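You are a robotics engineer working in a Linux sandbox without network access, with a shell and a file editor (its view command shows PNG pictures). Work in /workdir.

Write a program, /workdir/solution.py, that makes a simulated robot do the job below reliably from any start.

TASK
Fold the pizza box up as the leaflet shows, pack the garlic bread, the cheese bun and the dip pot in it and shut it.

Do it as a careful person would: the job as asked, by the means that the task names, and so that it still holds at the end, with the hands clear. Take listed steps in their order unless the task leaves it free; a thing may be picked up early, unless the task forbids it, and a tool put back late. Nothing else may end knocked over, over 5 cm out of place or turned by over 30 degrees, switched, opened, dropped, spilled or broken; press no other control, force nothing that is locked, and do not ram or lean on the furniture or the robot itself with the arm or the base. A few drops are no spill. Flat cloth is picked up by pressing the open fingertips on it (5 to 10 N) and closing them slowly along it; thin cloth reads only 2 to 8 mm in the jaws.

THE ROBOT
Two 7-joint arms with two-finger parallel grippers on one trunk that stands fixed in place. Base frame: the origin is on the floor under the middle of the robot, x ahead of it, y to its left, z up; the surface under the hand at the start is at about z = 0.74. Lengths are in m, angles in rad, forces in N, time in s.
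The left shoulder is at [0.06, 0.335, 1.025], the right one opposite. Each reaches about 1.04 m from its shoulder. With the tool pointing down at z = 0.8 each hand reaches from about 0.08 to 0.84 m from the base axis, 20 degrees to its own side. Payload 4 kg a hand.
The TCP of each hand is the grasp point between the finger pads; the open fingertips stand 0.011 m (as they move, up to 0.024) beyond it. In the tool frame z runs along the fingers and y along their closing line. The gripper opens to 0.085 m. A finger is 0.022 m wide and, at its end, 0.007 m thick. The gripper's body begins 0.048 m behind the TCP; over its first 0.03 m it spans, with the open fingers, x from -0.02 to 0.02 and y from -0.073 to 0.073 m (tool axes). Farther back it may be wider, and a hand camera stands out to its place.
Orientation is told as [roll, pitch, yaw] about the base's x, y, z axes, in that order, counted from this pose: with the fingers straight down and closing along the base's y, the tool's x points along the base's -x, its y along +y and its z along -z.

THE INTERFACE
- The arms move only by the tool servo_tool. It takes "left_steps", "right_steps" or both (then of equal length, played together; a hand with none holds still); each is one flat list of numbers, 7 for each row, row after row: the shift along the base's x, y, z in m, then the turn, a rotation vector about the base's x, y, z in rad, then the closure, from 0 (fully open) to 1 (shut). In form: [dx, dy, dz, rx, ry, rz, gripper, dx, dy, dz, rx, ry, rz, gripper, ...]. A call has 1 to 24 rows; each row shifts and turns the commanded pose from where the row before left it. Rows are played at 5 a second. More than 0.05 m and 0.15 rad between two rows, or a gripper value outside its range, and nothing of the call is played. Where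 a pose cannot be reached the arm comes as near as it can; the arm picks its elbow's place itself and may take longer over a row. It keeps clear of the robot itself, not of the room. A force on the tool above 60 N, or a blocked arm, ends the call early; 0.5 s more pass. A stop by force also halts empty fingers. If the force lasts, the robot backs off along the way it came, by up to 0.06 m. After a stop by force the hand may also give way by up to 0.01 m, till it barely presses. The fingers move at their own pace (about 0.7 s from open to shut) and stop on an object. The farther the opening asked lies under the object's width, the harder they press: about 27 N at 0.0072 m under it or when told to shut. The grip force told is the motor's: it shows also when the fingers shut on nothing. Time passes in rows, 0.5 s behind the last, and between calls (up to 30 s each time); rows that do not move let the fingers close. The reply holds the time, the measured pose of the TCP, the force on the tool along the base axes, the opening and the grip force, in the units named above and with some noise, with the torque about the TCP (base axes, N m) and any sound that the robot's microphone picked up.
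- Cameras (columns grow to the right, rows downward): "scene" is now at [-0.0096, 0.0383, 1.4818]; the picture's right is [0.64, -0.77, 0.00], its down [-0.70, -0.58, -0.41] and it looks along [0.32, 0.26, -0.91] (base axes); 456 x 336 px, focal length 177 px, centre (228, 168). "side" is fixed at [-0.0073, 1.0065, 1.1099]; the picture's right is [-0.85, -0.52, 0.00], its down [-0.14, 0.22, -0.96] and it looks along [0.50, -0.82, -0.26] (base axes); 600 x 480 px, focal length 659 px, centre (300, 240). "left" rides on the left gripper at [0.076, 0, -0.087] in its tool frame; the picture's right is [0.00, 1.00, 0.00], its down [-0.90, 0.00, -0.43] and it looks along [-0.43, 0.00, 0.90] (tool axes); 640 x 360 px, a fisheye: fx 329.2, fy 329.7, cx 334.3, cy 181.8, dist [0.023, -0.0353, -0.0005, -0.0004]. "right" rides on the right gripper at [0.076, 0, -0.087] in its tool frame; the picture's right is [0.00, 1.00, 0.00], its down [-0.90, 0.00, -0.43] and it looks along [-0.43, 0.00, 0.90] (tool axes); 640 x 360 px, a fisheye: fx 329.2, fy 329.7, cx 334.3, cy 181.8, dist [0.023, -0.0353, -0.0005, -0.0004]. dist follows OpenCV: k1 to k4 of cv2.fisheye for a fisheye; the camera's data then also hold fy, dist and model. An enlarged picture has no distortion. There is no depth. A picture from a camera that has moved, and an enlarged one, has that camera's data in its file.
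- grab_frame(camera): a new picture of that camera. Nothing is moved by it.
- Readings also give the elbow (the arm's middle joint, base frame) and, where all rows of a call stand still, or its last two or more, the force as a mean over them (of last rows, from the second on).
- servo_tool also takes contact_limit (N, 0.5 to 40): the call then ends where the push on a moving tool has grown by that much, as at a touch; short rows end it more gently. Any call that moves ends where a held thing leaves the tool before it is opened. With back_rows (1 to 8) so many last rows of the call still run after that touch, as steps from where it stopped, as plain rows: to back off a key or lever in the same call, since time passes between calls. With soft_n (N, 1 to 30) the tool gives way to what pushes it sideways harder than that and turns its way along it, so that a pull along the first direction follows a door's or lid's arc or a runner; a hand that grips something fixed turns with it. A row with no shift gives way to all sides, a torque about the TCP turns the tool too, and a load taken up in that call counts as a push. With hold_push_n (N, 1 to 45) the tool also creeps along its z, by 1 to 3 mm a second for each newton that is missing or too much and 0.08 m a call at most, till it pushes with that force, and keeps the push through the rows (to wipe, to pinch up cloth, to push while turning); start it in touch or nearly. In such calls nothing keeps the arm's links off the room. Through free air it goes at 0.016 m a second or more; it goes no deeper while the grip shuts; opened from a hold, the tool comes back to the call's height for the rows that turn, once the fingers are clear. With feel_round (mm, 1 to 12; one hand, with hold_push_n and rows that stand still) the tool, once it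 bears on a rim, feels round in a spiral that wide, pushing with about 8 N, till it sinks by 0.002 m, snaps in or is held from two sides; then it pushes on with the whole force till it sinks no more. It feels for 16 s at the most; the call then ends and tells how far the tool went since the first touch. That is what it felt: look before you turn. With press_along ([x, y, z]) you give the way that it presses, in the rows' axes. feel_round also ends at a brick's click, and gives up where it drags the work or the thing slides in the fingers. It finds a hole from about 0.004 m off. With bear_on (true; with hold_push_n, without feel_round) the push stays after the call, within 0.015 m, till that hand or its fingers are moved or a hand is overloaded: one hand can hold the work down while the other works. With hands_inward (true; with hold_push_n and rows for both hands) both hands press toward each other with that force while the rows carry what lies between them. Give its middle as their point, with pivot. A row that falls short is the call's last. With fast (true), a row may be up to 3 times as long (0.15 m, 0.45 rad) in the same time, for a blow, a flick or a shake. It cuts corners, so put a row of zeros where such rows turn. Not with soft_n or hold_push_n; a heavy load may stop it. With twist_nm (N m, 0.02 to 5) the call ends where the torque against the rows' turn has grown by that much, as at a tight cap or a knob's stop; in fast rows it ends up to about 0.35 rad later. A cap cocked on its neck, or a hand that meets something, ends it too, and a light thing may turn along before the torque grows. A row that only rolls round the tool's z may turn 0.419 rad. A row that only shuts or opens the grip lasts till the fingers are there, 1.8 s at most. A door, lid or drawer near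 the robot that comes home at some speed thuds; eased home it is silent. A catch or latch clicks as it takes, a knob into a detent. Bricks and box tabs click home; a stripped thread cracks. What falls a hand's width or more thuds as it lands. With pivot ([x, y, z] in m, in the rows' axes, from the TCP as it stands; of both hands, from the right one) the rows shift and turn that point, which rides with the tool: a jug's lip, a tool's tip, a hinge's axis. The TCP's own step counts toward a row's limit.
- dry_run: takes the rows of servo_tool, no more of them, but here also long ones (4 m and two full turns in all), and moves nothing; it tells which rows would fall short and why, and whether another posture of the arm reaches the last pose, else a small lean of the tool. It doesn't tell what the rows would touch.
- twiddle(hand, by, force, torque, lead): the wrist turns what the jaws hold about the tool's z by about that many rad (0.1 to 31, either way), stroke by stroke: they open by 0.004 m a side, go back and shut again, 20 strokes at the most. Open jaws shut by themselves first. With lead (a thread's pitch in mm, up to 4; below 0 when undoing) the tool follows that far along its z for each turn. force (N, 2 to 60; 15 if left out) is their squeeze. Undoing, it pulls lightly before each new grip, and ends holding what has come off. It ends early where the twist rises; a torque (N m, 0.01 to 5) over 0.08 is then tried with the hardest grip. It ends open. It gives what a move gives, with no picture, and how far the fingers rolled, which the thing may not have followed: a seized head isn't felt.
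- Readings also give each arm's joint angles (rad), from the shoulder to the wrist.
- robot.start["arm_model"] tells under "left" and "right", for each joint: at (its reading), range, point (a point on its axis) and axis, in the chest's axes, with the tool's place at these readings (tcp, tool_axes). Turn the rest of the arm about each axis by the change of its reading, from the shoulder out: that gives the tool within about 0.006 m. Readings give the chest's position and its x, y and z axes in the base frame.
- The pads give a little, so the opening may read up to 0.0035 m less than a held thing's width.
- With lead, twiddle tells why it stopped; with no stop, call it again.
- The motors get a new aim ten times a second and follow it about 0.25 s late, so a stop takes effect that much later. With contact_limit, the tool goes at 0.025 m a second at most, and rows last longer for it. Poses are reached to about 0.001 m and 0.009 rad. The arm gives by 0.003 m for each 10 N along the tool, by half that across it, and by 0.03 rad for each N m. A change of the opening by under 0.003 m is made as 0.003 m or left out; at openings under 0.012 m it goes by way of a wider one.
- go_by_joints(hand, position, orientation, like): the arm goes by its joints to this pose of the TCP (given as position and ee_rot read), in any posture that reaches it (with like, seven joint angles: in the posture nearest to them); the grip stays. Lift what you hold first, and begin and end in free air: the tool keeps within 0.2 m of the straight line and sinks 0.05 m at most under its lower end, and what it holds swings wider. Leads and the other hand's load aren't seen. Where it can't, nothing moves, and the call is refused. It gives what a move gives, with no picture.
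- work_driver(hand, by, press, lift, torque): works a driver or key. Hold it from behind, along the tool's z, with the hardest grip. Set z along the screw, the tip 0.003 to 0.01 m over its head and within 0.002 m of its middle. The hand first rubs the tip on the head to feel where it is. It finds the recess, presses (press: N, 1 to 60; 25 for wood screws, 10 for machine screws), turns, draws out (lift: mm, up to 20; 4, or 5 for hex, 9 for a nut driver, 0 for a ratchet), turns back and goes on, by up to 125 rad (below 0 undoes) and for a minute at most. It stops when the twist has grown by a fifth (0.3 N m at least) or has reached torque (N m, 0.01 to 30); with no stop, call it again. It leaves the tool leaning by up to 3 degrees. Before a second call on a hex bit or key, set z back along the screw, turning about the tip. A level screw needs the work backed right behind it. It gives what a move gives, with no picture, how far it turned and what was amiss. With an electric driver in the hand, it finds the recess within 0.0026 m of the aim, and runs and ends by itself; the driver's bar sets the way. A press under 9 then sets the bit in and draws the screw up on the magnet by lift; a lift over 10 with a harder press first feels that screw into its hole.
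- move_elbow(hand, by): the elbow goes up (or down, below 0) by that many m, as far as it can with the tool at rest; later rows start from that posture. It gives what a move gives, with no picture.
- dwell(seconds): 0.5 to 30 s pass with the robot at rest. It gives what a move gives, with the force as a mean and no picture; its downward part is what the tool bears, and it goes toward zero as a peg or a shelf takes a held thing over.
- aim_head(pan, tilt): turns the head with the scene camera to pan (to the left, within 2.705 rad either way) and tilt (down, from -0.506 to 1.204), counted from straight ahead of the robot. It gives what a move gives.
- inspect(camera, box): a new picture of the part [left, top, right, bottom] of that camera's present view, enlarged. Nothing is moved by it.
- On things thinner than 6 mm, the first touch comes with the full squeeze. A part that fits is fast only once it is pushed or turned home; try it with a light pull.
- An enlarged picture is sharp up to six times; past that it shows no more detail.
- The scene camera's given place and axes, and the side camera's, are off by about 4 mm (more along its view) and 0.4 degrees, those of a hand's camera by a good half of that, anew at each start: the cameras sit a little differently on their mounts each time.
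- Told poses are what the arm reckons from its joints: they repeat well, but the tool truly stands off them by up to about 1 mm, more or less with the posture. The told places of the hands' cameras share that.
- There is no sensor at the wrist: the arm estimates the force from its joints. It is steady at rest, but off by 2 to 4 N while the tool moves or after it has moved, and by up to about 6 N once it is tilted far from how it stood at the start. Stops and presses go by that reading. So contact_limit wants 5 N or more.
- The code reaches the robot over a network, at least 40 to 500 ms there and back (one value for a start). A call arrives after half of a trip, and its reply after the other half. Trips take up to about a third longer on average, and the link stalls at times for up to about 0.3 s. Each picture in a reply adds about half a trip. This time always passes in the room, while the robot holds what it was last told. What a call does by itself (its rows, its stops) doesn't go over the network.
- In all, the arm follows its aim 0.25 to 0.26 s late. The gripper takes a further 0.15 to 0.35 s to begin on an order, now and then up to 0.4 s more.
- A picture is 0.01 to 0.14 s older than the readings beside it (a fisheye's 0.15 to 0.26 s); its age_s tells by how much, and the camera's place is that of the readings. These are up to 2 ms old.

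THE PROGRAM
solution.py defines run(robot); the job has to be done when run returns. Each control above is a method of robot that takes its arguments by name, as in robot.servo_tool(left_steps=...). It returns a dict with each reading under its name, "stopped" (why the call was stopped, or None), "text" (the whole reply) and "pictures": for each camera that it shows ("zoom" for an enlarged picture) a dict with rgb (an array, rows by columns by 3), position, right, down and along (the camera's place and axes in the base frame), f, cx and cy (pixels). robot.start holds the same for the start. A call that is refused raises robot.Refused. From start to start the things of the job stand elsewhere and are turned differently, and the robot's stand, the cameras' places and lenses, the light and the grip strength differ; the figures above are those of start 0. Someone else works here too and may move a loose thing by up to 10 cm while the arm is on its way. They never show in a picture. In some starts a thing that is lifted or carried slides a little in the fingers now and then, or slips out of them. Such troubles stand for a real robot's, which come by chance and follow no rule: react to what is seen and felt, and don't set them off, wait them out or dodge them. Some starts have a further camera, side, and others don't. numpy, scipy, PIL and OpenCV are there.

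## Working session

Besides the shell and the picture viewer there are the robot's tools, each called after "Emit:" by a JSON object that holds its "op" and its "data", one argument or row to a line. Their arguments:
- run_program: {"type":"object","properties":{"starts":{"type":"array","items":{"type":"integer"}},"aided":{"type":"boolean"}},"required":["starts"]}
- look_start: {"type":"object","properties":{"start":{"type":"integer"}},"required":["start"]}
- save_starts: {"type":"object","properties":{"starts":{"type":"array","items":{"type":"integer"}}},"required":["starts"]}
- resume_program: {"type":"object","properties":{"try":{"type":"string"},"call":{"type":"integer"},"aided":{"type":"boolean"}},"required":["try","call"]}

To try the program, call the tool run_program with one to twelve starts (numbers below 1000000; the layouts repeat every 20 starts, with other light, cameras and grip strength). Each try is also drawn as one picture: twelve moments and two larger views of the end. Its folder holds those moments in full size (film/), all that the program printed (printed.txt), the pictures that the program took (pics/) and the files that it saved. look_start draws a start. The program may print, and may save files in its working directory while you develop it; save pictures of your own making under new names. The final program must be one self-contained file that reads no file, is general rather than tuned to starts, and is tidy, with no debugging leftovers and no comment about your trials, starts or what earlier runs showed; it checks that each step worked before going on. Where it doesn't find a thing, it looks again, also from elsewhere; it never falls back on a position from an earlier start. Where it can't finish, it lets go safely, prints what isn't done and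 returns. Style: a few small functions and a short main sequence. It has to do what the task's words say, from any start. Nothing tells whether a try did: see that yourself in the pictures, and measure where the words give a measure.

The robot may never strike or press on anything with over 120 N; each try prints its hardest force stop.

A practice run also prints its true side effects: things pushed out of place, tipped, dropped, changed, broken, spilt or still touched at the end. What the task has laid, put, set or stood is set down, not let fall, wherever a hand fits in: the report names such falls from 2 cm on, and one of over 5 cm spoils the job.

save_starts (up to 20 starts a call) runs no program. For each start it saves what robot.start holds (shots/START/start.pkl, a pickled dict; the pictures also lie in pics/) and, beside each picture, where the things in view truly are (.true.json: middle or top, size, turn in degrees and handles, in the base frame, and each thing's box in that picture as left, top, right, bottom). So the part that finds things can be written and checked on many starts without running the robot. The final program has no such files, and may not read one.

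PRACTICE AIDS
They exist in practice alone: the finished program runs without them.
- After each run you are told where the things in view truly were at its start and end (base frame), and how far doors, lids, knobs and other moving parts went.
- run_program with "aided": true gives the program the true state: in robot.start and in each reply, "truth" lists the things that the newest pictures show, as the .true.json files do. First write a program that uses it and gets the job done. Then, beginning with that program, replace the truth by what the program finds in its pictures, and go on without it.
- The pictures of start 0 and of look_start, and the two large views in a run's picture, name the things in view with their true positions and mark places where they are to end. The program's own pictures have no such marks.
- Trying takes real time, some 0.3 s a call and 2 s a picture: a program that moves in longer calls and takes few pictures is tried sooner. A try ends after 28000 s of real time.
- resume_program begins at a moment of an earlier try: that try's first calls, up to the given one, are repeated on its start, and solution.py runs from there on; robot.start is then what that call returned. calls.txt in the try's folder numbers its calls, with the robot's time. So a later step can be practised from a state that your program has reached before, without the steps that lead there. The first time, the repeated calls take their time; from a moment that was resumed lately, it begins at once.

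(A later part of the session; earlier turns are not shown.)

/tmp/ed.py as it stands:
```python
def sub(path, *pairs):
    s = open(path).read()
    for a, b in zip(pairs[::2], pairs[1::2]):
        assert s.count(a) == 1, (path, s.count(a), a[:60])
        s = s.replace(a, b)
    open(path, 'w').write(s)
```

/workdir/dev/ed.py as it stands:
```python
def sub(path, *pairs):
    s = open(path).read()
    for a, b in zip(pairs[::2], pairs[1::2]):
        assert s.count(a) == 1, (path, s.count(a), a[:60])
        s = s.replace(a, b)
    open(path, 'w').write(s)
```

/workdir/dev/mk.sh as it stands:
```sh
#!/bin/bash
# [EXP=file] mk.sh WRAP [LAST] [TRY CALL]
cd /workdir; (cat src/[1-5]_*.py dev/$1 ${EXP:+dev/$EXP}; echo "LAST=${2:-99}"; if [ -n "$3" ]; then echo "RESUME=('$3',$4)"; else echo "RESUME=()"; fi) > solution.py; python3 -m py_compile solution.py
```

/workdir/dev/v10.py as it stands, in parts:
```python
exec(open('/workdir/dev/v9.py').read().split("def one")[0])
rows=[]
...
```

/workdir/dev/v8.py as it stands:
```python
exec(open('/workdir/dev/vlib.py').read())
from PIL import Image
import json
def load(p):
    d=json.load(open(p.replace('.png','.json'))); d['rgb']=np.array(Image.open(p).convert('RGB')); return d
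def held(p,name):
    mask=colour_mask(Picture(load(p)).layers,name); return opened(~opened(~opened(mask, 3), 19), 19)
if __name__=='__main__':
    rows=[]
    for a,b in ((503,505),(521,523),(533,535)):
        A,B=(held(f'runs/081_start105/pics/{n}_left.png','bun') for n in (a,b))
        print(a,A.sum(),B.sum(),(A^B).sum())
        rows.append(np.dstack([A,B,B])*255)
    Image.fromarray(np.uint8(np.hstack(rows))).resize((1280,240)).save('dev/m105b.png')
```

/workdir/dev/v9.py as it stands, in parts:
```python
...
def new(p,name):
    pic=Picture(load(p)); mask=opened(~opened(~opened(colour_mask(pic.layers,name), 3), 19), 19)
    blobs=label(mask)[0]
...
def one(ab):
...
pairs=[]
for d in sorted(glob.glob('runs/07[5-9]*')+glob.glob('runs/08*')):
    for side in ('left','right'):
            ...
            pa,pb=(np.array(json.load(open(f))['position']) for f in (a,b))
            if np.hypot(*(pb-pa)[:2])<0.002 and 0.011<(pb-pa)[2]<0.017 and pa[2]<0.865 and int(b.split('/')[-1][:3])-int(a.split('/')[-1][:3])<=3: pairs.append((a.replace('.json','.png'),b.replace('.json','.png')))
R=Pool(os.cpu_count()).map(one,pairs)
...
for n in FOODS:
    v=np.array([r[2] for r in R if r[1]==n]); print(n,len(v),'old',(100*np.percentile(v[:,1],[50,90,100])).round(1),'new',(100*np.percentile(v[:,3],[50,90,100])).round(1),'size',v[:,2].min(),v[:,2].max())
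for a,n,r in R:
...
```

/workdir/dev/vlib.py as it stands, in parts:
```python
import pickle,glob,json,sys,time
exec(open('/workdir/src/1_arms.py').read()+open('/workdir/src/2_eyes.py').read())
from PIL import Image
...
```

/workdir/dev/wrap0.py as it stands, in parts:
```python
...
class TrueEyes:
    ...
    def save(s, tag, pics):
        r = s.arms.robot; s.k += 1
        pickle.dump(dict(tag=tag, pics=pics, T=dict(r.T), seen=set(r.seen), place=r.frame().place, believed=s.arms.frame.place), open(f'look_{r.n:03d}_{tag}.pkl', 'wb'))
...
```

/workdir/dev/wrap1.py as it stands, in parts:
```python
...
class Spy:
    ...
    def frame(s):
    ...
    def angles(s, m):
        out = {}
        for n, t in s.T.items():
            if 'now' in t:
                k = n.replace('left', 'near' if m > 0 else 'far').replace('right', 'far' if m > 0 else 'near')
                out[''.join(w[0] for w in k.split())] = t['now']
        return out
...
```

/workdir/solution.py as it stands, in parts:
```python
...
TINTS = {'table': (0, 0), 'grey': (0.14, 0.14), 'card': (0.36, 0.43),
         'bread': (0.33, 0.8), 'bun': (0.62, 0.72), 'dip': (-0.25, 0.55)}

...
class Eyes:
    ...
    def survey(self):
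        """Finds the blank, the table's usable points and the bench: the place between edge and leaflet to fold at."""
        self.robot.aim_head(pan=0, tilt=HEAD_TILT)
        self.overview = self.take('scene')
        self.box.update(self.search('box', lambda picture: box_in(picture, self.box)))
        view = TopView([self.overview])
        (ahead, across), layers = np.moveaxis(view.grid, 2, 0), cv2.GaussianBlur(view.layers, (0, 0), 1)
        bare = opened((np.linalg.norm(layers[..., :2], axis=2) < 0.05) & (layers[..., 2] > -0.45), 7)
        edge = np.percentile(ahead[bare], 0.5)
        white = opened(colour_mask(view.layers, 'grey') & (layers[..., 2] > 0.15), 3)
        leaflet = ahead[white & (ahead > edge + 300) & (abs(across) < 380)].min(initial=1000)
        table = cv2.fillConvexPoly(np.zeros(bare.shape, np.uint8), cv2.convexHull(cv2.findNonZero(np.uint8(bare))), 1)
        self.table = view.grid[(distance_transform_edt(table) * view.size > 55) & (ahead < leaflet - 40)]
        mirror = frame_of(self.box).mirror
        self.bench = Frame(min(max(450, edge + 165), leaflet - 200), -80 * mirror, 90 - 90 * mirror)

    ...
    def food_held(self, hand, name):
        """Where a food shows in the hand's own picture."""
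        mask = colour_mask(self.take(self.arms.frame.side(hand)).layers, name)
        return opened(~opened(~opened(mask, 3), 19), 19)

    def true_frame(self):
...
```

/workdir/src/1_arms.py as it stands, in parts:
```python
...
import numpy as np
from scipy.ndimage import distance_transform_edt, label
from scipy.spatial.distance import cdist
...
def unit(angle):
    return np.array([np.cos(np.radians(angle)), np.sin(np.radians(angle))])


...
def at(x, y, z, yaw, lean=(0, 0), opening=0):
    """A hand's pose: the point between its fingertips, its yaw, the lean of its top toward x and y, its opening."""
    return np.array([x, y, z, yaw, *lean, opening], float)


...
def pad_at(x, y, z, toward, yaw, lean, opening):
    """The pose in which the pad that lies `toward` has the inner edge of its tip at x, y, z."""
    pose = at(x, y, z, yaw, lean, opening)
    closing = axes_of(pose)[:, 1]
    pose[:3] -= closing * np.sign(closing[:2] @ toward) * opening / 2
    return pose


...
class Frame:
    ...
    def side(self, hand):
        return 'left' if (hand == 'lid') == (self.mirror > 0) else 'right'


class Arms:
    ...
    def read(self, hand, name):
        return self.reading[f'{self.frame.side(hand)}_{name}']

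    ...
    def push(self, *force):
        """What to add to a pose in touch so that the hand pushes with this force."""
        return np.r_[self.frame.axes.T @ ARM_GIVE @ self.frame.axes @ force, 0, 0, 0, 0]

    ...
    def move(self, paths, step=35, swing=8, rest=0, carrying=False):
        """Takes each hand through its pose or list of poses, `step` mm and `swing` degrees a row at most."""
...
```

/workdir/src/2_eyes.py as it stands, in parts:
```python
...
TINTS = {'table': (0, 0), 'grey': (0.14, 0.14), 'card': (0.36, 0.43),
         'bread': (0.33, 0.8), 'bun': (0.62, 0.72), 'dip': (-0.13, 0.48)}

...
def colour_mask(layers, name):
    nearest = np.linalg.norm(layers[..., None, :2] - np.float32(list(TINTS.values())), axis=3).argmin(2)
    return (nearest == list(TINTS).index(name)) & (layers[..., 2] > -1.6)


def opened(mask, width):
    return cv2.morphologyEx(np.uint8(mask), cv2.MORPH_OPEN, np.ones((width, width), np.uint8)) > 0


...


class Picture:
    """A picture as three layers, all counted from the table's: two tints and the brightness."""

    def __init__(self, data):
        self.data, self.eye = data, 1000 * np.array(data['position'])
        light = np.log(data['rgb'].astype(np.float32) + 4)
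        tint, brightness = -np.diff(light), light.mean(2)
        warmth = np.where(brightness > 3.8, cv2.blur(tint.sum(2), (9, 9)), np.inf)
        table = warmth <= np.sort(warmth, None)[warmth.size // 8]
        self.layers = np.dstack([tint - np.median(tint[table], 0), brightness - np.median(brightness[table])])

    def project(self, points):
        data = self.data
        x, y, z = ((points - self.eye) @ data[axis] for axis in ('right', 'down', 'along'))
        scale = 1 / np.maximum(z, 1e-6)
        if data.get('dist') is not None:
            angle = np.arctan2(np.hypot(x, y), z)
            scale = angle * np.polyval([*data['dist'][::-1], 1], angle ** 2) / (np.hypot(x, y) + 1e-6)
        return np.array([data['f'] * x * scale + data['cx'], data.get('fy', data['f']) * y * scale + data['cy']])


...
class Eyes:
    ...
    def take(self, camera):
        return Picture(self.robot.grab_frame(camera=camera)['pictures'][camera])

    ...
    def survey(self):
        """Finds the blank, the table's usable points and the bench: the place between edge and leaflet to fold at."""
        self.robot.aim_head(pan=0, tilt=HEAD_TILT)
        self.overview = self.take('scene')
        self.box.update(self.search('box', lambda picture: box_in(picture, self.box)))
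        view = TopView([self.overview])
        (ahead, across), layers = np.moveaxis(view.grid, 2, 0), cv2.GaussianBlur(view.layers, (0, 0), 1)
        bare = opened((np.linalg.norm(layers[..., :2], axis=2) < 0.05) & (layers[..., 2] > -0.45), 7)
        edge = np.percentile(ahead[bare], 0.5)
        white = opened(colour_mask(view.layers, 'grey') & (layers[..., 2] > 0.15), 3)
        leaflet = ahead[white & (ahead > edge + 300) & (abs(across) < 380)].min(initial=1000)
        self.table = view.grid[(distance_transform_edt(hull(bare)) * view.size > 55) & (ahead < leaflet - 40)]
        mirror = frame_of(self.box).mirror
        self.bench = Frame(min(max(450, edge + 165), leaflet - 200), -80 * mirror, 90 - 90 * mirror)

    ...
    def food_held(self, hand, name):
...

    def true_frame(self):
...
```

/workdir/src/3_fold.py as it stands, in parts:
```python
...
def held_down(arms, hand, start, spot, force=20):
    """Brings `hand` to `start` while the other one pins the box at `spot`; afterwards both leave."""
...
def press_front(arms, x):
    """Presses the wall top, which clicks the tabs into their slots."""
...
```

```bash
cd /workdir && python3 - <<'E'
exec(open('dev/ed.py').read())
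sub('src/2_eyes.py', "'dip': (-0.25, 0.55)}", "'dip': (-0.13, 0.48)}")
sub('src/2_eyes.py', '''        """Where a food shows in the hand's own picture."""
        mask = colour_mask(self.take(self.arms.frame.side(hand)).layers, name)
        return opened(~opened(~opened(mask, 3), 19), 19)
''', '''        """Where the food between the fingers shows in the hand's own picture."""
        picture = self.take(self.arms.frame.side(hand))
        mask = opened(~opened(~opened(colour_mask(picture.layers, name), 3), 19), 19)
        blobs = label(mask)[0]
        return hull(mask & np.isin(blobs, blobs[:, round(picture.data['cx'])]))
''')
sub('src/2_eyes.py', '''class Picture:
''', '''def hull(mask):
    filled = np.zeros(mask.shape, np.uint8)
    if mask.any():
        cv2.fillConvexPoly(filled, cv2.convexHull(cv2.findNonZero(np.uint8(mask))), 1)
    return filled > 0


class Picture:
''')
sub('src/2_eyes.py', '''        table = cv2.fillConvexPoly(np.zeros(bare.shape, np.uint8), cv2.convexHull(cv2.findNonZero(np.uint8(bare))), 1)
        self.table = view.grid[(distance_transform_edt(table) * view.size > 55)''', '''        self.table = view.grid[(distance_transform_edt(hull(bare)) * view.size > 55)''')
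sub('src/1_arms.py', 'import distance_transform_edt', 'import distance_transform_edt, label')
s=open('dev/v9.py').read()
s=s.replace("""    blobs=label(mask)[0]; mid=blobs[:, round(pic.data['cx'])]
    return mask & (blobs==np.bincount(mid[mid>0],minlength=1).argmax())""","""    blobs=label(mask)[0]
    return hull(mask & np.isin(blobs, blobs[:, round(pic.data['cx'])]))""")
s=s.replace("and pa[2]<0.87:","and pa[2]<0.865 and int(b.split('/')[-1][:3])-int(a.split('/')[-1][:3])<=3:")
s=s.replace("np.percentile(v[:,1],[50,90,100]).round(3)","(100*np.percentile(v[:,1],[50,90,100])).round(1)").replace("np.percentile(v[:,3],[50,90,100]).round(3)","(100*np.percentile(v[:,3],[50,90,100])).round(1)").replace("if max(r[1],r[3])>0.05: print(a[5:],n,np.round(r,3))","if r[3]>0.04: print(a[5:],n,r[0],f'{r[1]:.3f}',r[2],f'{r[3]:.3f}')")
open('dev/v9.py','w').write(s)
E
head -5 dev/vlib.py; python3 dev/v9.py
```

```text
import pickle,glob,json,sys,time
exec(open('/workdir/src/1_arms.py').read()+open('/workdir/src/2_eyes.py').read())
from PIL import Image
np.set_printoptions(precision=1,suppress=True,linewidth=200)
NAMES = {'bread': 'garlic bread', 'bun': 'cheese bun', 'dip': 'dip pot'}
144
bread 43 old [ 1.4  4.9 22.7] new [ 1.4  3.6 41.6] size 15011.0 28511.0
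bun 59 old [ 1.9 13.7 15. ] new [1.2 1.7 2.6] size 10094.0 12340.0
dip 42 old [0.4 0.6 2.9] new [0.3 0.6 0.7] size 7496.0 8704.0
078_start55/pics/414_left.png bread 24535 0.038 25144 0.058
081_start102/pics/023_left.png bread 18475 0.227 23814 0.070
081_start106/pics/407_left.png bread 24840 0.028 25990 0.048
081_start108/pics/029_left.png bread 15651 0.090 23952 0.416
```

```bash
cd /workdir && cat > dev/v10.py <<'E'
exec(open('/workdir/dev/v9.py').read().split("def one")[0])
rows=[]
for d,a in (('081_start108','029'),('078_start55','414')):
    F=sorted(glob.glob(f'runs/{d}/pics/*_left.png')); i=F.index(f'runs/{d}/pics/{a}_left.png'); a,b=F[i:i+2]
    A,B=held(a,'bread'),held(b,'bread')
    rows.append(np.hstack([load(a)['rgb'],load(b)['rgb'],np.dstack([A,B,B])*255]))
Image.fromarray(np.uint8(np.vstack(rows))).resize((1280,480)).save('dev/m108.png')
E
python3 dev/v10.py
```

```text
(no output)
```

View /workdir/dev/m108.png

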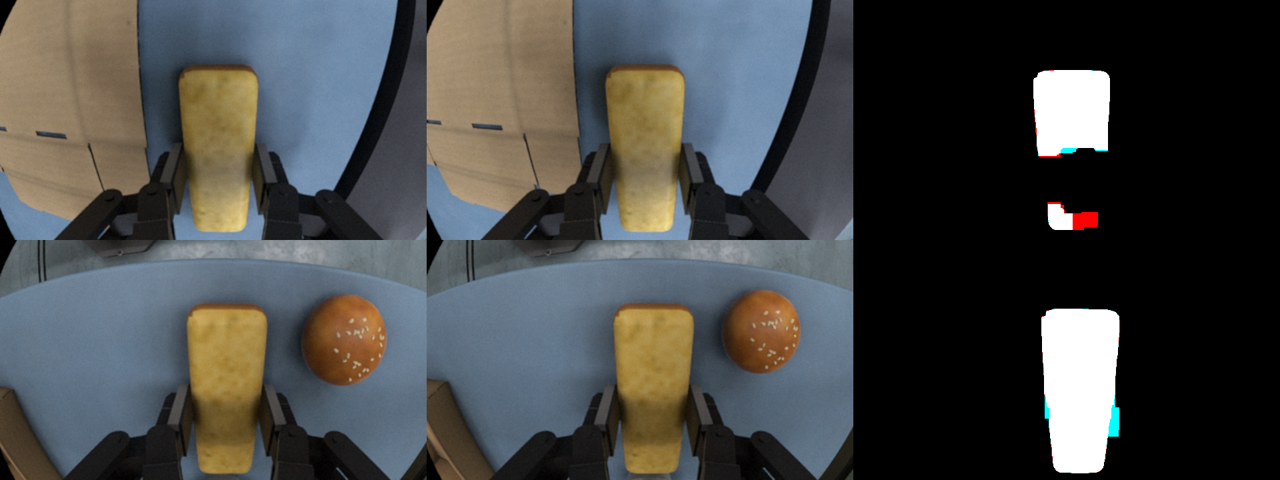

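```bash
cd /workdir && python3 - <<'E'
exec(open('dev/ed.py').read())
sub('src/2_eyes.py', '''        """Where the food between the fingers shows in the hand's own picture."""''', '''        """Where the far end of the food between the fingers shows in the hand's own picture; its near end gleams."""''')
sub('src/2_eyes.py', '''        return hull(mask & np.isin(blobs, blobs[:, round(picture.data['cx'])]))
''', '''        mask &= np.isin(blobs, blobs[:, round(picture.data['cx'])])
        return hull(mask & (mask.any(1).cumsum() <= 90)[:, None])
''')
s=open('dev/v9.py').read()
s=s.replace("""    return hull(mask & np.isin(blobs, blobs[:, round(pic.data['cx'])]))""","""    mask &= np.isin(blobs, blobs[:, round(pic.data['cx'])])
    return hull(mask & (mask.any(1).cumsum() <= 90)[:, None])""").replace("runs/07[5-9]*","runs/0[67]*")
open('dev/v9.py','w').write(s)
E
python3 dev/v9.py
```

```text
315
bread 77 old [ 1.4  5.1 22.7] new [ 0.4  2.7 25.2] size 9677.0 11022.0
bun 96 old [ 1.7 13.4 15. ] new [1.2 2.5 4.3] size 8321.0 9822.0
dip 142 old [0.5 1.  2.9] new [0.4 0.8 1.4] size 6925.0 9129.0
073_start30/pics/075_right.png bread 24989 0.190 10171 0.252
077_start24/pics/484_right.png bun 11186 0.025 9292 0.043
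081_start102/pics/023_left.png bread 18475 0.227 9915 0.085
```

```bash
cd /workdir && dev/mk.sh wrap1.py && sed -n 90,130p dev/wrap1.py
```

```text
    r = Spy(robot); arms = Arms(r); eyes = LogEyes(arms); first = 0
    if RESUME:
        first, r.n, r.T, A, E = pickle.load(open(glob.glob(f'/workdir/runs/{RESUME[0]}*/state_{RESUME[1]}.pkl')[0], 'rb'))
        arms.__dict__.update(A); eyes.__dict__.update(E); arms.frame = Frame(*A['frame']); eyes.bench = Frame(*E['bench']); eyes.overview = Picture(E['overview'])
    try:
        if 'experiment' in globals(): return experiment(arms, eyes)
        for i in range(first, min(LAST, len(STEPS))):
            pickle.dump((i, r.n, r.T, {k: v.place if k == 'frame' else v for k, v in arms.__dict__.items() if k != 'robot'}, dict(locked=eyes.locked, table=eyes.table, box=eyes.box, bias=eyes.bias, bench=eyes.bench.place, overview=eyes.overview.data) if i else {}), open(f'state_{r.n}.pkl', 'wb'))
            print(f'\n== {STEPS[i].__name__} {r.n}', end=': '); STEPS[i](arms, eyes)
    except Trouble as e: print('TROUBLE', r.n, e, {h: arms.pose(h) for h in OTHER}, [f'{f.name}:{f.lineno}' for f in traceback.extract_tb(e.__traceback__)])

def tracer(arms, hands, keys):
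    def show(r):
        f = arms.frame; out = []
        for h in hands:
            sd = f.side(h); ax = Rotation.from_euler('xyz', r[sd+'_ee_rot']).as_matrix() @ TOOL_DOWN; w = 1000*r[sd+'_opening']
            tip = f.from_base(1000*np.array(r[sd+'_position'])+ax[:, 2]*finger_reach(w))
            out.append(f"{h[0]} {tip} l{np.degrees(-(f.axes.T@ax[:,2])[:2])} F{f.axes.T@r[sd+'_contact_force']} w{w:.1f}")
        A = arms.robot.angles(f.mirror); print('  t', arms.robot.n, *out, *[f'{k}={A.get(k,0):.1f}' for k in keys], f.from_base(arms.robot.frame().origin)[:2])
    arms.robot.trace = show
def snap(arms, name, camera='scene', P=None, half=90):
    from PIL import Image
    r = arms.robot; pic = r.grab_frame(camera=camera)['pictures'][camera]
    if P is not None:
        P = arms.frame.to_base(P)/1000-pic['position']; z = P @ pic['along']; u = pic['f']*(P @ pic['right'])/z+pic['cx']; v = pic['f']*(P @ pic['down'])/z+pic['cy']
        a = pic['f']*half/1000/z; b = a*0.75
        pic = r.inspect(camera=camera, box=[int(round(k)) for k in (u-a, v-b, u+a, v+b)])['pictures']['zoom']
    Image.fromarray(pic['rgb']).save(name+'.png')
```

Emit:
{"op": "run_program", "data": {
  "starts": [109,105,102],
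  "aided": true
}}

```text
start 109: the program ran to its end; ended at 1103 s after 457 calls; force stops 0; side effects: none; picture: runs/085_start109/film.png
truly, at the start (base frame, m): pizza box middle [0.588, -0.084, 0.741], turned -170.0 degrees; garlic bread middle [0.438, 0.129, 0.751], turned -83.0 degrees; pizza box inside top [0.588, -0.086, 0.743], turned -170.0 degrees; cheese bun middle [0.421, -0.037, 0.753], turned 175.0 degrees; dip pot middle [0.438, -0.249, 0.753], turned 177.0 degrees; pizza box right lid wing middle [0.532, -0.317, 0.741], turned to 0.0 degrees (shut 90.0, open 0.0); pizza box lid middle [0.626, -0.297, 0.741], turned to 0.0 degrees (shut 90.0, open 0.0); pizza box lid flap middle [0.644, -0.396, 0.741], turned to 0.0 degrees (shut 90.0, open 0.0); pizza box right back ear middle [0.503, -0.211, 0.741], turned to 0.0 degrees (shut 90.0, open 0.0); pizza box inner wall middle [0.559, 0.078, 0.741], turned to 0.0 degrees (shut 90.0, open 0.0); pizza box wall top middle [0.563, 0.052, 0.741], turned to -0.0 degrees (shut 90.0, open 0.0); pizza box back wall middle [0.607, -0.193, 0.741], turned to -0.0 degrees (shut 90.0, open 0.0); pizza box front wall middle [0.568, 0.025, 0.741], turned to -0.0 degrees (shut 90.0, open 0.0); pizza box right front ear middle [0.464, 0.008, 0.741], turned to -0.0 degrees (shut 90.0, open 0.0); pizza box left lid wing middle [0.721, -0.283, 0.741], turned to 0.0 degrees (shut 90.0, open 0.0); pizza box left front ear middle [0.672, 0.045, 0.741], turned to -0.0 degrees (shut 90.0, open 0.0)
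truly, at the end (base frame, m): pizza box middle [0.538, 0.079, 0.741], turned -180.0 degrees; garlic bread middle [0.541, 0.032, 0.754], turned -180.0 degrees; pizza box inside top [0.538, 0.078, 0.743], turned -180.0 degrees; cheese bun middle [0.504, 0.105, 0.756], turned 175.0 degrees; dip pot middle [0.574, 0.105, 0.756], turned 177.0 degrees; pizza box wall top middle [0.538, 0.163, 0.79], turned to 88.7 degrees (shut 90.0, open 0.0); pizza box front wall middle [0.538, 0.166, 0.766], turned to 89.4 degrees (shut 90.0, open 0.0); pizza box inner wall middle [0.538, 0.159, 0.766], turned to 90.5 degrees (shut 90.0, open 0.0); pizza box lid flap middle [0.538, 0.155, 0.77], turned to 87.1 degrees (shut 90.0, open 0.0); pizza box left front ear middle [0.59, 0.163, 0.766], turned to 89.6 degrees (shut 90.0, open 0.0); pizza box right front ear middle [0.485, 0.162, 0.766], turned to 89.6 degrees (shut 90.0, open 0.0); pizza box lid middle [0.538, 0.072, 0.79], turned to 92.5 degrees (shut 90.0, open 0.0); pizza box left lid wing middle [0.614, 0.076, 0.771], turned to 95.1 degrees (shut 90.0, open 0.0); pizza box left side middle [0.62, 0.08, 0.766], turned to 89.2 degrees (shut 90.0, open 0.0); pizza box right lid wing middle [0.463, 0.075, 0.771], turned to 94.8 degrees (shut 90.0, open 0.0); pizza box right side middle [0.456, 0.079, 0.766], turned to 89.2 degrees (shut 90.0, open 0.0)
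truly, parts that move: pizza box right lid wing turns from 90 (shut) to 0 (open) degrees: 0 at the start, 0 to 162 on the way, 94.8 at the end; pizza box lid turns from 90 (shut) to 0 (open) degrees: 0 at the start, -0.8 to 92.5 on the way, 92.5 at the end; pizza box lid flap turns from 90 (shut) to 0 (open) degrees: 0 at the start, 0 to 117.7 on the way, 87.1 at the end; pizza box right back ear turns from 90 (shut) to 0 (open) degrees: 0 at the start, -34.8 to 157.8 on the way, 89.4 at the end; pizza box inner wall turns from 90 (shut) to 0 (open) degrees: 0 at the start, 0 to 109 on the way, 90.5 at the end; pizza box wall top turns from 90 (shut) to 0 (open) degrees: -0 at the start, -0 to 98.2 on the way, 88.7 at the end; pizza box back wall turns from 90 (shut) to 0 (open) degrees: -0 at the start, -0.1 to 90.6 on the way, 87.4 at the end; pizza box front wall turns from 90 (shut) to 0 (open) degrees: -0 at the start, -0 to 90.7 on the way, 89.4 at the end

== lay_out 0: bench [ 540.   80. -180.]; #9 d[ 46 154  10] err[  0.1 -10.    0.1]; #22 f bread 0.00 g1.2; #40 f bun 0.01 g1.2; #59 f dip 0.00 g5.4; #70 d[ 46 154  10] err[  0.2 -10.    0. ]; #78 d[ 7 18  2] err[-0.6 -8.1  0. ]; #85 err[-1.2 -8.3 -0. ]; bias [-1.3  8.2  0. ] depth 2.5 err[ 0.1  0.1 -0.1]
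== raise_sides 96: #111 ns=55; #123 ns=85 nfe=-15 nbe=-14; #138 fs=60; #150 fs=87 ffe=-14 fbe=-14; 
== turn_in_front_ears 150: #162 ffe=90; #174 nfe=90; #186 d[ 5 -1 -2] ns=86; #198 d[-5 -3  3] fs=87; 
== raise_front_wall 198: #215 front=48 top=20/17; 
== lock_front_wall 215: !250 heard: click, click; #258 front=91; 
== turn_in_back_ears 265: #277 fbe=94; #289 nbe=88/92; 
== raise_wings_and_flap 289: #304 nw=56; #316 nw=95; #331 fw=58; #343 fw=95; #358 flap=61; 
== raise_back_wall 358: #375 back=40; 
== pack_food 375: !381 stopped in row 4 (left hand): HTL; #388 f bread 0.00 g1.0; #409 f bun 0.02 g0.6; #430 f dip 0.00 g5.4; 
== shut_box 439: #457 err[ 1.   2.2 -0.1] lid=88/92 flap=76/87 nw=118/95 fbe=103/89;

start 105: the program ran to its end; ended at 1093 s after 477 calls; force stops 0; side effects: none; picture: runs/085_start105/film.png
truly, at the start (base frame, m): pizza box middle [0.664, -0.052, 0.741], turned -180.0 degrees; garlic bread middle [0.465, 0.168, 0.751], turned 45.0 degrees; pizza box inside top [0.664, -0.054, 0.743], turned -180.0 degrees; cheese bun middle [0.464, -0.123, 0.753], turned 86.0 degrees; dip pot middle [0.429, -0.321, 0.753], turned -31.0 degrees; pizza box right front ear middle [0.557, 0.06, 0.741], turned to -0.0 degrees (shut 90.0, open 0.0); pizza box inner wall middle [0.662, 0.113, 0.741], turned to 0.0 degrees (shut 90.0, open 0.0); pizza box wall top middle [0.663, 0.086, 0.741], turned to -0.0 degrees (shut 90.0, open 0.0); pizza box front wall middle [0.663, 0.059, 0.741], turned to -0.0 degrees (shut 90.0, open 0.0); pizza box right lid wing middle [0.569, -0.272, 0.741], turned to 0.0 degrees (shut 90.0, open 0.0); pizza box right side middle [0.558, -0.053, 0.741], turned to 0.0 degrees (shut 90.0, open 0.0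); pizza box lid flap middle [0.666, -0.369, 0.741], turned to 0.0 degrees (shut 90.0, open 0.0); pizza box lid middle [0.665, -0.268, 0.741], turned to 0.0 degrees (shut 90.0, open 0.0); pizza box right back ear middle [0.559, -0.163, 0.741], turned to 0.0 degrees (shut 90.0, open 0.0); pizza box left front ear middle [0.768, 0.061, 0.741], turned to -0.0 degrees (shut 90.0, open 0.0); pizza box back wall middle [0.664, -0.163, 0.741], turned to -0.0 degrees (shut 90.0, open 0.0)
truly, at the end (base frame, m): pizza box middle [0.533, 0.089, 0.741], turned -180.0 degrees; garlic bread middle [0.536, 0.041, 0.754], turned 0.0 degrees; pizza box inside top [0.533, 0.088, 0.743], turned -180.0 degrees; cheese bun middle [0.499, 0.113, 0.756], turned 84.0 degrees; dip pot middle [0.57, 0.113, 0.756], turned -33.0 degrees; pizza box wall top middle [0.532, 0.173, 0.79], turned to 90.1 degrees (shut 90.0, open 0.0); pizza box front wall middle [0.532, 0.176, 0.766], turned to 89.4 degrees (shut 90.0, open 0.0); pizza box inner wall middle [0.532, 0.169, 0.766], turned to 89.0 degrees (shut 90.0, open 0.0); pizza box lid flap middle [0.532, 0.165, 0.769], turned to 86.8 degrees (shut 90.0, open 0.0); pizza box left front ear middle [0.585, 0.173, 0.766], turned to 89.6 degrees (shut 90.0, open 0.0); pizza box right front ear middle [0.48, 0.172, 0.766], turned to 89.6 degrees (shut 90.0, open 0.0); pizza box lid middle [0.533, 0.082, 0.789], turned to 92.8 degrees (shut 90.0, open 0.0); pizza box left lid wing middle [0.608, 0.086, 0.771], turned to 95.5 degrees (shut 90.0, open 0.0); pizza box left side middle [0.615, 0.09, 0.766], turned to 89.5 degrees (shut 90.0, open 0.0); pizza box right lid wing middle [0.458, 0.085, 0.771], turned to 94.6 degrees (shut 90.0, open 0.0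); pizza box right side middle [0.451, 0.089, 0.766], turned to 89.7 degrees (shut 90.0, open 0.0)
truly, parts that move: pizza box right front ear turns from 90 (shut) to 0 (open) degrees: -0 at the start, -45.9 to 155 on the way, 89.6 at the end; pizza box inner wall turns from 90 (shut) to 0 (open) degrees: 0 at the start, 0 to 108.9 on the way, 89 at the end; pizza box wall top turns from 90 (shut) to 0 (open) degrees: -0 at the start, -0 to 98.2 on the way, 90.1 at the end; pizza box front wall turns from 90 (shut) to 0 (open) degrees: -0 at the start, -0 to 90.6 on the way, 89.4 at the end; pizza box right lid wing turns from 90 (shut) to 0 (open) degrees: 0 at the start, 0 to 161.7 on the way, 94.6 at the end; pizza box right side turns from 90 (shut) to 0 (open) degrees: 0 at the start, 0 to 151.1 on the way, 89.7 at the end; pizza box lid flap turns from 90 (shut) to 0 (open) degrees: 0 at the start, 0 to 117.8 on the way, 86.8 at the end; pizza box lid turns from 90 (shut) to 0 (open) degrees: 0 at the start, -0.8 to 92.8 on the way, 92.8 at the end

== lay_out 0: bench [ 535.   80. -180.]; #9 d[133 136   0] err[ 4.   4.4 -0.1]; #22 f bread 0.00 g1.6; #40 f bun 0.00 g1.3; !42 stopped in row 8 (left hand): HTL; the food slipped from the fingers; looking again
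#60 f bun 0.01 g1.4; #78 l dip 0.00 g6.3; #97 f dip 0.00 g6.4; #108 d[133 136   0] err[ 4.2  4.2 -0.2]; #116 d[21 15 -1] err[ 2.5  2.7 -0.2]; #123 d[5 3 0] err[ 2.2  2.6 -0.1]; bias [ 1.  -2.   0.1] depth -13.5 err[ 1.2  0.6 -0.2]
== raise_sides 134: #149 err[ 1.7  0.5 -0.2] ns=56; #161 ns=86 nfe=-20 nbe=-20; #176 err[ 1.7  0.8 -0.3] fs=61; #188 err[ 1.7  0.7 -0.2] fs=88 ffe=-16 fbe=-17; 
== turn_in_front_ears 188: #200 err[ 1.6  0.5 -0.2] ffe=90; #212 err[ 1.6  0.7 -0.3] nfe=90; #224 d[ 4 -1 -2] ns=86; #236 d[-5 -3  3] fs=88; 
== raise_front_wall 236: #253 err[ 1.5  0.2 -0.3] front=43/49 top=29/16; 
== lock_front_wall 253: #280 front=90 top=90/78 inner=90/101; !282 heard: click, click; 
== turn_in_back_ears 287: #299 fbe=94; #311 nbe=92; 
== raise_wings_and_flap 311: #326 nw=56; #338 nw=94; #353 fw=52/56; #365 fw=95; #380 flap=61; 
== raise_back_wall 380: #397 back=40; 
== pack_food 397: !408 stopped in row 1 (left hand): HTL; #410 f bread 0.00 g0.8; #418 err[ 1.5  0.7 -0.2]; #431 f bun 0.00 g1.5; #438 err[ 1.7  1.  -0.2]; #451 f dip 0.00 g7.2; #458 err[ 1.5  1.  -0.1]; 
== shut_box 459: #477 lid=90 flap=75/87 nw=119/95 fbe=102/89;

start 102: the program ran to its end; ended at 916 s after 443 calls; force stops 0; side effects: none; picture: runs/085_start102/film.png
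truly, at the start (base frame, m): pizza box middle [0.633, -0.053, 0.741], turned 168.0 degrees; garlic bread middle [0.469, 0.117, 0.751], turned -92.0 degrees; pizza box inside top [0.633, -0.055, 0.743], turned 168.0 degrees; cheese bun middle [0.426, -0.019, 0.753], turned 141.0 degrees; dip pot middle [0.43, -0.161, 0.753], turned 55.0 degrees; pizza box right front ear middle [0.553, 0.078, 0.741], turned to 0.0 degrees (shut 90.0, open 0.0); pizza box right lid wing middle [0.495, -0.249, 0.741], turned to 0.0 degrees (shut 90.0, open 0.0); pizza box right back ear middle [0.508, -0.14, 0.742], turned to 0.0 degrees (shut 90.0, open 0.0); pizza box lid middle [0.59, -0.265, 0.741], turned to -0.0 degrees (shut 90.0, open 0.0); pizza box inner wall middle [0.667, 0.108, 0.741], turned to 0.0 degrees (shut 90.0, open 0.0); pizza box back wall middle [0.611, -0.162, 0.741], turned to -0.0 degrees (shut 90.0, open 0.0); pizza box wall top middle [0.661, 0.082, 0.741], turned to 0.0 degrees (shut 90.0, open 0.0); pizza box front wall middle [0.656, 0.055, 0.741], turned to -0.0 degrees (shut 90.0, open 0.0); pizza box lid flap middle [0.569, -0.364, 0.741], turned to 0.0 degrees (shut 90.0, open 0.0); pizza box right side middle [0.53, -0.032, 0.741], turned to 0.0 degrees (shut 90.0, open 0.0); pizza box left lid wing middle [0.683, -0.288, 0.741], turned to 0.0 degrees (shut 90.0, open 0.0)
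truly, at the end (base frame, m): pizza box middle [0.539, 0.082, 0.741], turned -180.0 degrees; garlic bread middle [0.547, 0.034, 0.754], turned -178.0 degrees; pizza box inside top [0.539, 0.08, 0.743], turned -180.0 degrees; cheese bun middle [0.508, 0.107, 0.756], turned 147.0 degrees; dip pot middle [0.579, 0.108, 0.756], turned 57.0 degrees; pizza box wall top middle [0.539, 0.165, 0.79], turned to 88.1 degrees (shut 90.0, open 0.0); pizza box front wall middle [0.539, 0.168, 0.766], turned to 89.4 degrees (shut 90.0, open 0.0); pizza box inner wall middle [0.539, 0.161, 0.766], turned to 91.0 degrees (shut 90.0, open 0.0); pizza box right front ear middle [0.486, 0.165, 0.766], turned to 89.6 degrees (shut 90.0, open 0.0); pizza box lid flap middle [0.539, 0.157, 0.77], turned to 86.9 degrees (shut 90.0, open 0.0); pizza box left front ear middle [0.591, 0.165, 0.766], turned to 89.6 degrees (shut 90.0, open 0.0); pizza box lid middle [0.539, 0.074, 0.789], turned to 92.7 degrees (shut 90.0, open 0.0); pizza box right lid wing middle [0.464, 0.077, 0.771], turned to 95.5 degrees (shut 90.0, open 0.0); pizza box right side middle [0.457, 0.081, 0.766], turned to 89.2 degrees (shut 90.0, open 0.0); pizza box left lid wing middle [0.614, 0.078, 0.771], turned to 96.3 degrees (shut 90.0, open 0.0); pizza box left side middle [0.621, 0.082, 0.766], turned to 89.2 degrees (shut 90.0, open 0.0)
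truly, parts that move: pizza box right front ear turns from 90 (shut) to 0 (open) degrees: 0 at the start, -30.3 to 155.9 on the way, 89.6 at the end; pizza box right lid wing turns from 90 (shut) to 0 (open) degrees: 0 at the start, 0 to 163.4 on the way, 95.5 at the end; pizza box right back ear turns from 90 (shut) to 0 (open) degrees: 0 at the start, -30.3 to 159.8 on the way, 89.4 at the end; pizza box lid turns from 90 (shut) to 0 (open) degrees: -0 at the start, -0.9 to 92.7 on the way, 92.7 at the end; pizza box inner wall turns from 90 (shut) to 0 (open) degrees: 0 at the start, 0 to 109.4 on the way, 91 at the end; pizza box back wall turns from 90 (shut) to 0 (open) degrees: -0 at the start, -0.1 to 90.6 on the way, 87.4 at the end; pizza box wall top turns from 90 (shut) to 0 (open) degrees: 0 at the start, 0 to 98.2 on the way, 88.1 at the end; pizza box front wall turns from 90 (shut) to 0 (open) degrees: -0 at the start, -0 to 90.7 on the way, 89.4 at the end

== lay_out 0: bench [ 540.   80. -180.]; #9 d[ 98 126 -11] err[ 2.6 -7.9  0.3];   under bread [-3. -7.]
!21 stopped in row 4 (left hand): HTL; #23 f bread 0.08 g1.5;   under bun [-6.  1.]
#41 f bun 0.01 g1.5;   under dip [-5.  2.]
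#60 f dip 0.00 g7.4; #71 d[ 98 126 -11] err[ 2.4 -7.8  0.3]; #79 d[25 16 -4] err[ 3.5 -5.1  0.2]; #86 d[10  4 -1] err[ 3.8 -4.8  0.3]; bias [5.3 5.6 0. ] depth 7.5 err[-1.5  0.8  0.3]
== raise_sides 97: #112 err[-2.   0.7  0.3] ns=54 nfe=103/0; #124 err[-1.7  0.7  0.4] ns=84 nfe=-13 nbe=-12; #139 fs=62; #151 err[-1.6  0.9  0.3] fs=87 ffe=-14 fbe=-15; 
== turn_in_front_ears 151: #163 err[-1.5  0.8  0.2] ffe=90; #175 nfe=91; #187 err[-1.6  1.   0.2] ns=85 nfe=-0/90; #199 d[-5 -3  3] err[-2.1  1.   0.4] nfe=-0/90 fs=87; 
== raise_front_wall 199: #216 front=44/49 top=26/17 nfe=28/90; 
== lock_front_wall 216: !222 stopped in row 4 (left hand): HTL; !228 stopped in row 3 (left hand): HTL; #245 front=91 top=90/77 inner=90/102 ns=68/89; !247 heard: click, click; #252 err[-1.7  1.2  0.3] ns=68/89; 
== turn_in_back_ears 252: #264 err[-1.9  1.   0.3] fbe=92; #276 err[-1.6  1.   0.3] nbe=92; 
== raise_wings_and_flap 276: #291 nw=56; #303 err[-1.8  0.4  0.3] nw=96; #318 err[-2.   1.1  0.5] fw=55; #330 fw=96 fbe=99/90; #345 err[-1.8  0.5  0.5] flap=59; 
== raise_back_wall 345: #362 err[-1.5 -0.8  0.9] back=36; 
== pack_food 362:   under bread [-7.3 -0.6]
#374 f bread 0.00 g0.8; #382 err[-1.5 -0.3  1. ];   under bun [-6.3  0.4]
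#395 f bun 0.01 g1.5; #403 err[-1.5 -0.3  1. ];   under dip [-5.3  0.4]
#416 f dip 0.00 g8.0; #423 err[-1.5 -0.3  1. ]; 
== shut_box 424: !432 stopped in row 3 (right hand): HTL; #443 err[-2.6  2.   0.3] lid=90 flap=74/87 nw=123/96 fw=84/96;
```

```bash
cd /workdir && for s in 109:221:253 102:222:240; do IFS=: read n a b <<<"$s"; echo "== $n"; sed -n "/^$a /,/^$b /p" runs/085_start$n/log.txt | awk -F'|' '{print $1 $2}' | sed 's/ q\[.*//; s/servo//; s/  */ /g'; done; cat dev/x1.py | head -30
```

```text
== 109
221 528.6 [536.9 161.3 789.7] F[ 1.6 -0.2 3.2] w48.1/47.4 g1.2
222 530.7 [536.6 160.6 787.2] F[2.5 0. 3. ] w46.0/44.4 g1.4
223 532.6 [536.4 159.2 786.8] F[ 2.3 -2.6 4. ] w40.0/38.9 g2.6
224 535.0 [536.9 159.9 785.1] F[ 0.6 -0.1 2.5] w32.9/32.5 g1.3
225 536.9 [536.8 160.4 784. ] F[ 0.8 -2.7 0.3] w26.9/25.4 g3.1
226 538.3 [537.1 163.8 782.1] F[-2.2 -2.3 2.6] w21.2/20.0 g2.8
227 540.5 [537.4 167.3 781.1] F[ 1.1 -5. 0.8] w20.7/14.0 g11.2
228 542.4 [537.8 164.6 783.5] F[-0.9 -3.7 5.2] w20.0/12.0 g19.6
229 544.1 [537.5 167.8 783.5] F[-1.7 -4.7 6.9] w17.9/10.0 g15.8
230 546.2 [537.5 164.2 785.4] F[-3.1 -4.4 8.2] w17.7/8.0 g14.8
231 548.1 [537.8 167.8 783.9] F[-0.6 -7.9 6.2] w17.7/2.0 g14.2
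232 550.4 [537.8 162.7 786.3] F[-2.9 -5.5 9.5] w16.8/2.0 g13.7
233 552.6 [537.9 168.4 783.7] F[-1.3 -7.8 8.4] w16.8/2.0 g13.1
234 555.0 [538.1 163.2 785.6] F[-1.5 -4.4 9.8] w16.3/2.0 g12.6
235 557.3 [538.3 168.7 783.1] F[-0.5 -7.3 4.8] w16.3/2.0 g12.8
236 560.0 [538.3 163.8 785.1] F[-0.7 -2.4 11.3] w16.1/2.0 g20.2
237 562.4 [538.3 169.1 784.4] F[-0.5 -8.4 10. ] w15.2/2.0 g20.5
238 564.6 [538.6 164.7 784.3] F[-2.6 -5.7 7.8] w13.6/2.0 g20.7
239 566.9 [538.5 169. 783.7] F[ 0.4 -7.9 9.7] w15.6/2.0 g20.9
240 569.1 [538.5 164.9 784.1] F[-0.7 -3.7 7.9] w13.6/2.0 g20.7
241 571.5 [538.8 169.2 783.3] F[ 1.8 -7.1 6.1] w15.6/2.0 g20.7
242 573.8 [538.8 165.1 784.1] F[-1.8 -3.1 6.6] w13.6/2.0 g21.1
243 576.2 [538.9 169.3 783.4] F[ 0.7 -8.2 4.4] w15.6/2.0 g21.1
244 578.5 [538.7 165.2 784. ] F[-0.1 -5.5 7.9] w13.1/2.0 g21.1
245 580.8 [538.9 169.4 783.3] F[ 0.6 -8.4 5.7] w15.6/2.0 g21.4
246 583.0 [539. 165.5 783.9] F[ 1.4 -3.9 5.8] w13.6/2.0 g20.7
247 585.4 [539. 169.3 783.4] F[ 1.4 -7.8 5.4] w15.6/2.0 g20.8
248 587.7 [538.9 165.4 783.9] F[-0.1 -3.5 6.5] w12.9/2.0 g20.7
249 590.0 [539. 168.9 782.3] F[ 1.3 -8.1 4.5] w16.1/2.0 g20.9
250 592.3 [538.9 167.1 781.7] F[ 1.4 -4.8 3.9] w9.7/2.0 g15.3
251 593.4 [538.9 167.1 781.7] F[ 1.2 -5.1 2.6] w9.7/2.0 g15.2
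252 596.0 [537.8 162.8 784.3] F[-0.1 -0.9 -0.3] w24.4/24.0 g0.0
253 598.8 [538.3 162.7 864.1] F[ 0.5 -2.3 -0.9] w24.4/24.0 g0.1
== 102
222 452.7 [539. 161.5 790.6] F[-0.3 -0.1 4. ] w47.5/47.4 g2.0
223 453.6 [538.9 162. 788.3] F[-0.9 -1.1 4.8] w47.5/47.4 g2.1
224 455.0 [539.2 162.1 786.3] F[ 1.5 -1.1 4. ] w44.9/44.4 g1.7
225 456.6 [538.8 161.2 785.4] F[-1.4 -1.1 5.6] w39.1/38.9 g1.9
226 458.2 [539. 161. 784.6] F[-1.7 0.5 6.2] w32.9/32.5 g1.3
227 459.9 [539.4 161.7 783.5] F[-2. 0.6 3.7] w25.7/25.4 g2.5
228 461.3 [539.4 164.9 781.9] F[-0.8 1. 0.5] w21.1/20.0 g14.9
229 462.6 [540. 165.3 782. ] F[-2.7 1.4 2.6] w21.1/20.0 g5.4
230 464.0 [540.3 168.3 781.8] F[-2.3 -4.1 3.6] w19.7/14.0 g24.3
231 466.2 [540.5 165.9 784. ] F[-4.5 0.5 7.3] w18.7/12.0 g25.1
232 467.6 [540.6 169.1 784. ] F[-0.9 -0.7 8.6] w16.3/10.0 g25.7
233 469.4 [540.6 165.5 784.9] F[-4.6 0.9 10.5] w16.1/8.0 g42.8
234 471.1 [540.7 168.6 784.8] F[-3.1 -7.7 10.6] w14.9/2.0 g38.3
235 473.1 [540.9 165. 784.2] F[-3.1 -1.7 10.9] w13.7/2.0 g32.3
236 475.1 [541. 169. 784.3] F[-3.9 -8.1 10. ] w14.9/2.0 g37.4
237 477.6 [541.1 166.5 783.5] F[-2.5 -0.6 11.6] w9.1/2.0 g43.7
238 478.5 [541.1 166.6 783.4] F[-2.9 -1.7 8.4] w9.1/2.0 g27.2
239 480.9 [540.7 163.1 783.9] F[-0.3 1.2 -0.8] w24.0/24.0 g0.1
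240 483.5 [541. 163.9 863.4] F[-1.2 -0.2 -1.6] w24.0/24.0 g0.1

def experiment(arms, eyes):
    foods = eyes.find_foods()
    move_food(arms, eyes, 'front', 'bread', foods, (0, -150))
    nb(arms); eyes.locate()
    print('bread at', arms.frame.on_table(eyes.find_foods()['bread'][0]))
    for step in STEPS[8:]:
        print(f'\n== {step.__name__}', end=': '); step(arms, eyes)
def nb(arms):
    pin = holder('front', 0, 10)
    arms.move({'front': [above(pin), above(pin, 15)]})
    arms.move({'front': [pin + arms.push(0, 0, -15) + at(0, y, 0, 0) for y in (0, -42)]}, step=5)
    arms.retire(['front'])
```

```bash
cd /workdir && cat > dev/x1.py <<'E'

def experiment(arms, eyes):
    def inner_pad(y, z, lean, opening=45):
        return pad_at(0, y, z, (0, 1), 0, (0, -lean), opening)
    def folding(angle):
        cos, sin = unit(angle)
        y, z, lean = -80.5 + 30 * sin + 1.5 * cos, 50 - 30 * cos + 1.5 * sin, 0.42 * angle
        return inner_pad(y, z, lean, (y + 89) / unit(lean)[0]) + arms.push(0, 0, -8 * sin)
    def pinch(lean, opening, z=15):
        return pad_at(0, -89, z, (0, -1), 0, (0, -lean), opening)
    with held_down(arms, 'front', inner_pad(-170, 60, 25), (0, 62), 22):
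        over = ((-140, 66, 25), (-115, 78, 25), (-92, 84, 28), (-75, 84, 30), (-62, 76, 35), (-54, 65, 38))
        arms.move({'front': [inner_pad(*o) for o in over]}, step=8)
        for angle in (95, 85, 75, 60, 45, 30):
            arms.move({'front': folding(angle)}, step=5, swing=3, rest=2)
        for rock in ROCKS:
            arms.move({'front': pinch(*rock)}, step=5, swing=3, rest=2)
            A = arms.robot.angles(arms.frame.mirror); F = arms.frame.axes.T @ arms.read('front', 'contact_force')
            print(rock, f"w{1000*arms.read('front', 'opening'):.1f} g{arms.read('front', 'grasp_force'):.0f} F{F[1]:.0f},{F[2]:.0f}", *[f'{A[k]:.0f}' for k in ('fw', 'wt', 'iw')], end='; ')
            if arms.read('front', 'opening') < 0.0102:
                break
        arms.move({'front': pinch(0, 2)}, swing=3)
        arms.move({'front': [at(0, -83.3, 20, 0, opening=w) for w in (12, 12, 18, 18, 24)]}, rest=3)
    press_front(arms, 0)
ROCKS = [(14, 20, 15), (18, 14, 15), (10, 12, 15), (16, 10, 15), (5, 8, 15)] + [(14, 2, 20), (0, 2, 23)] * 5
E
EXP=x1.py dev/mk.sh wrap1.py 99 085_start109 215
```

```text
(no output)
```

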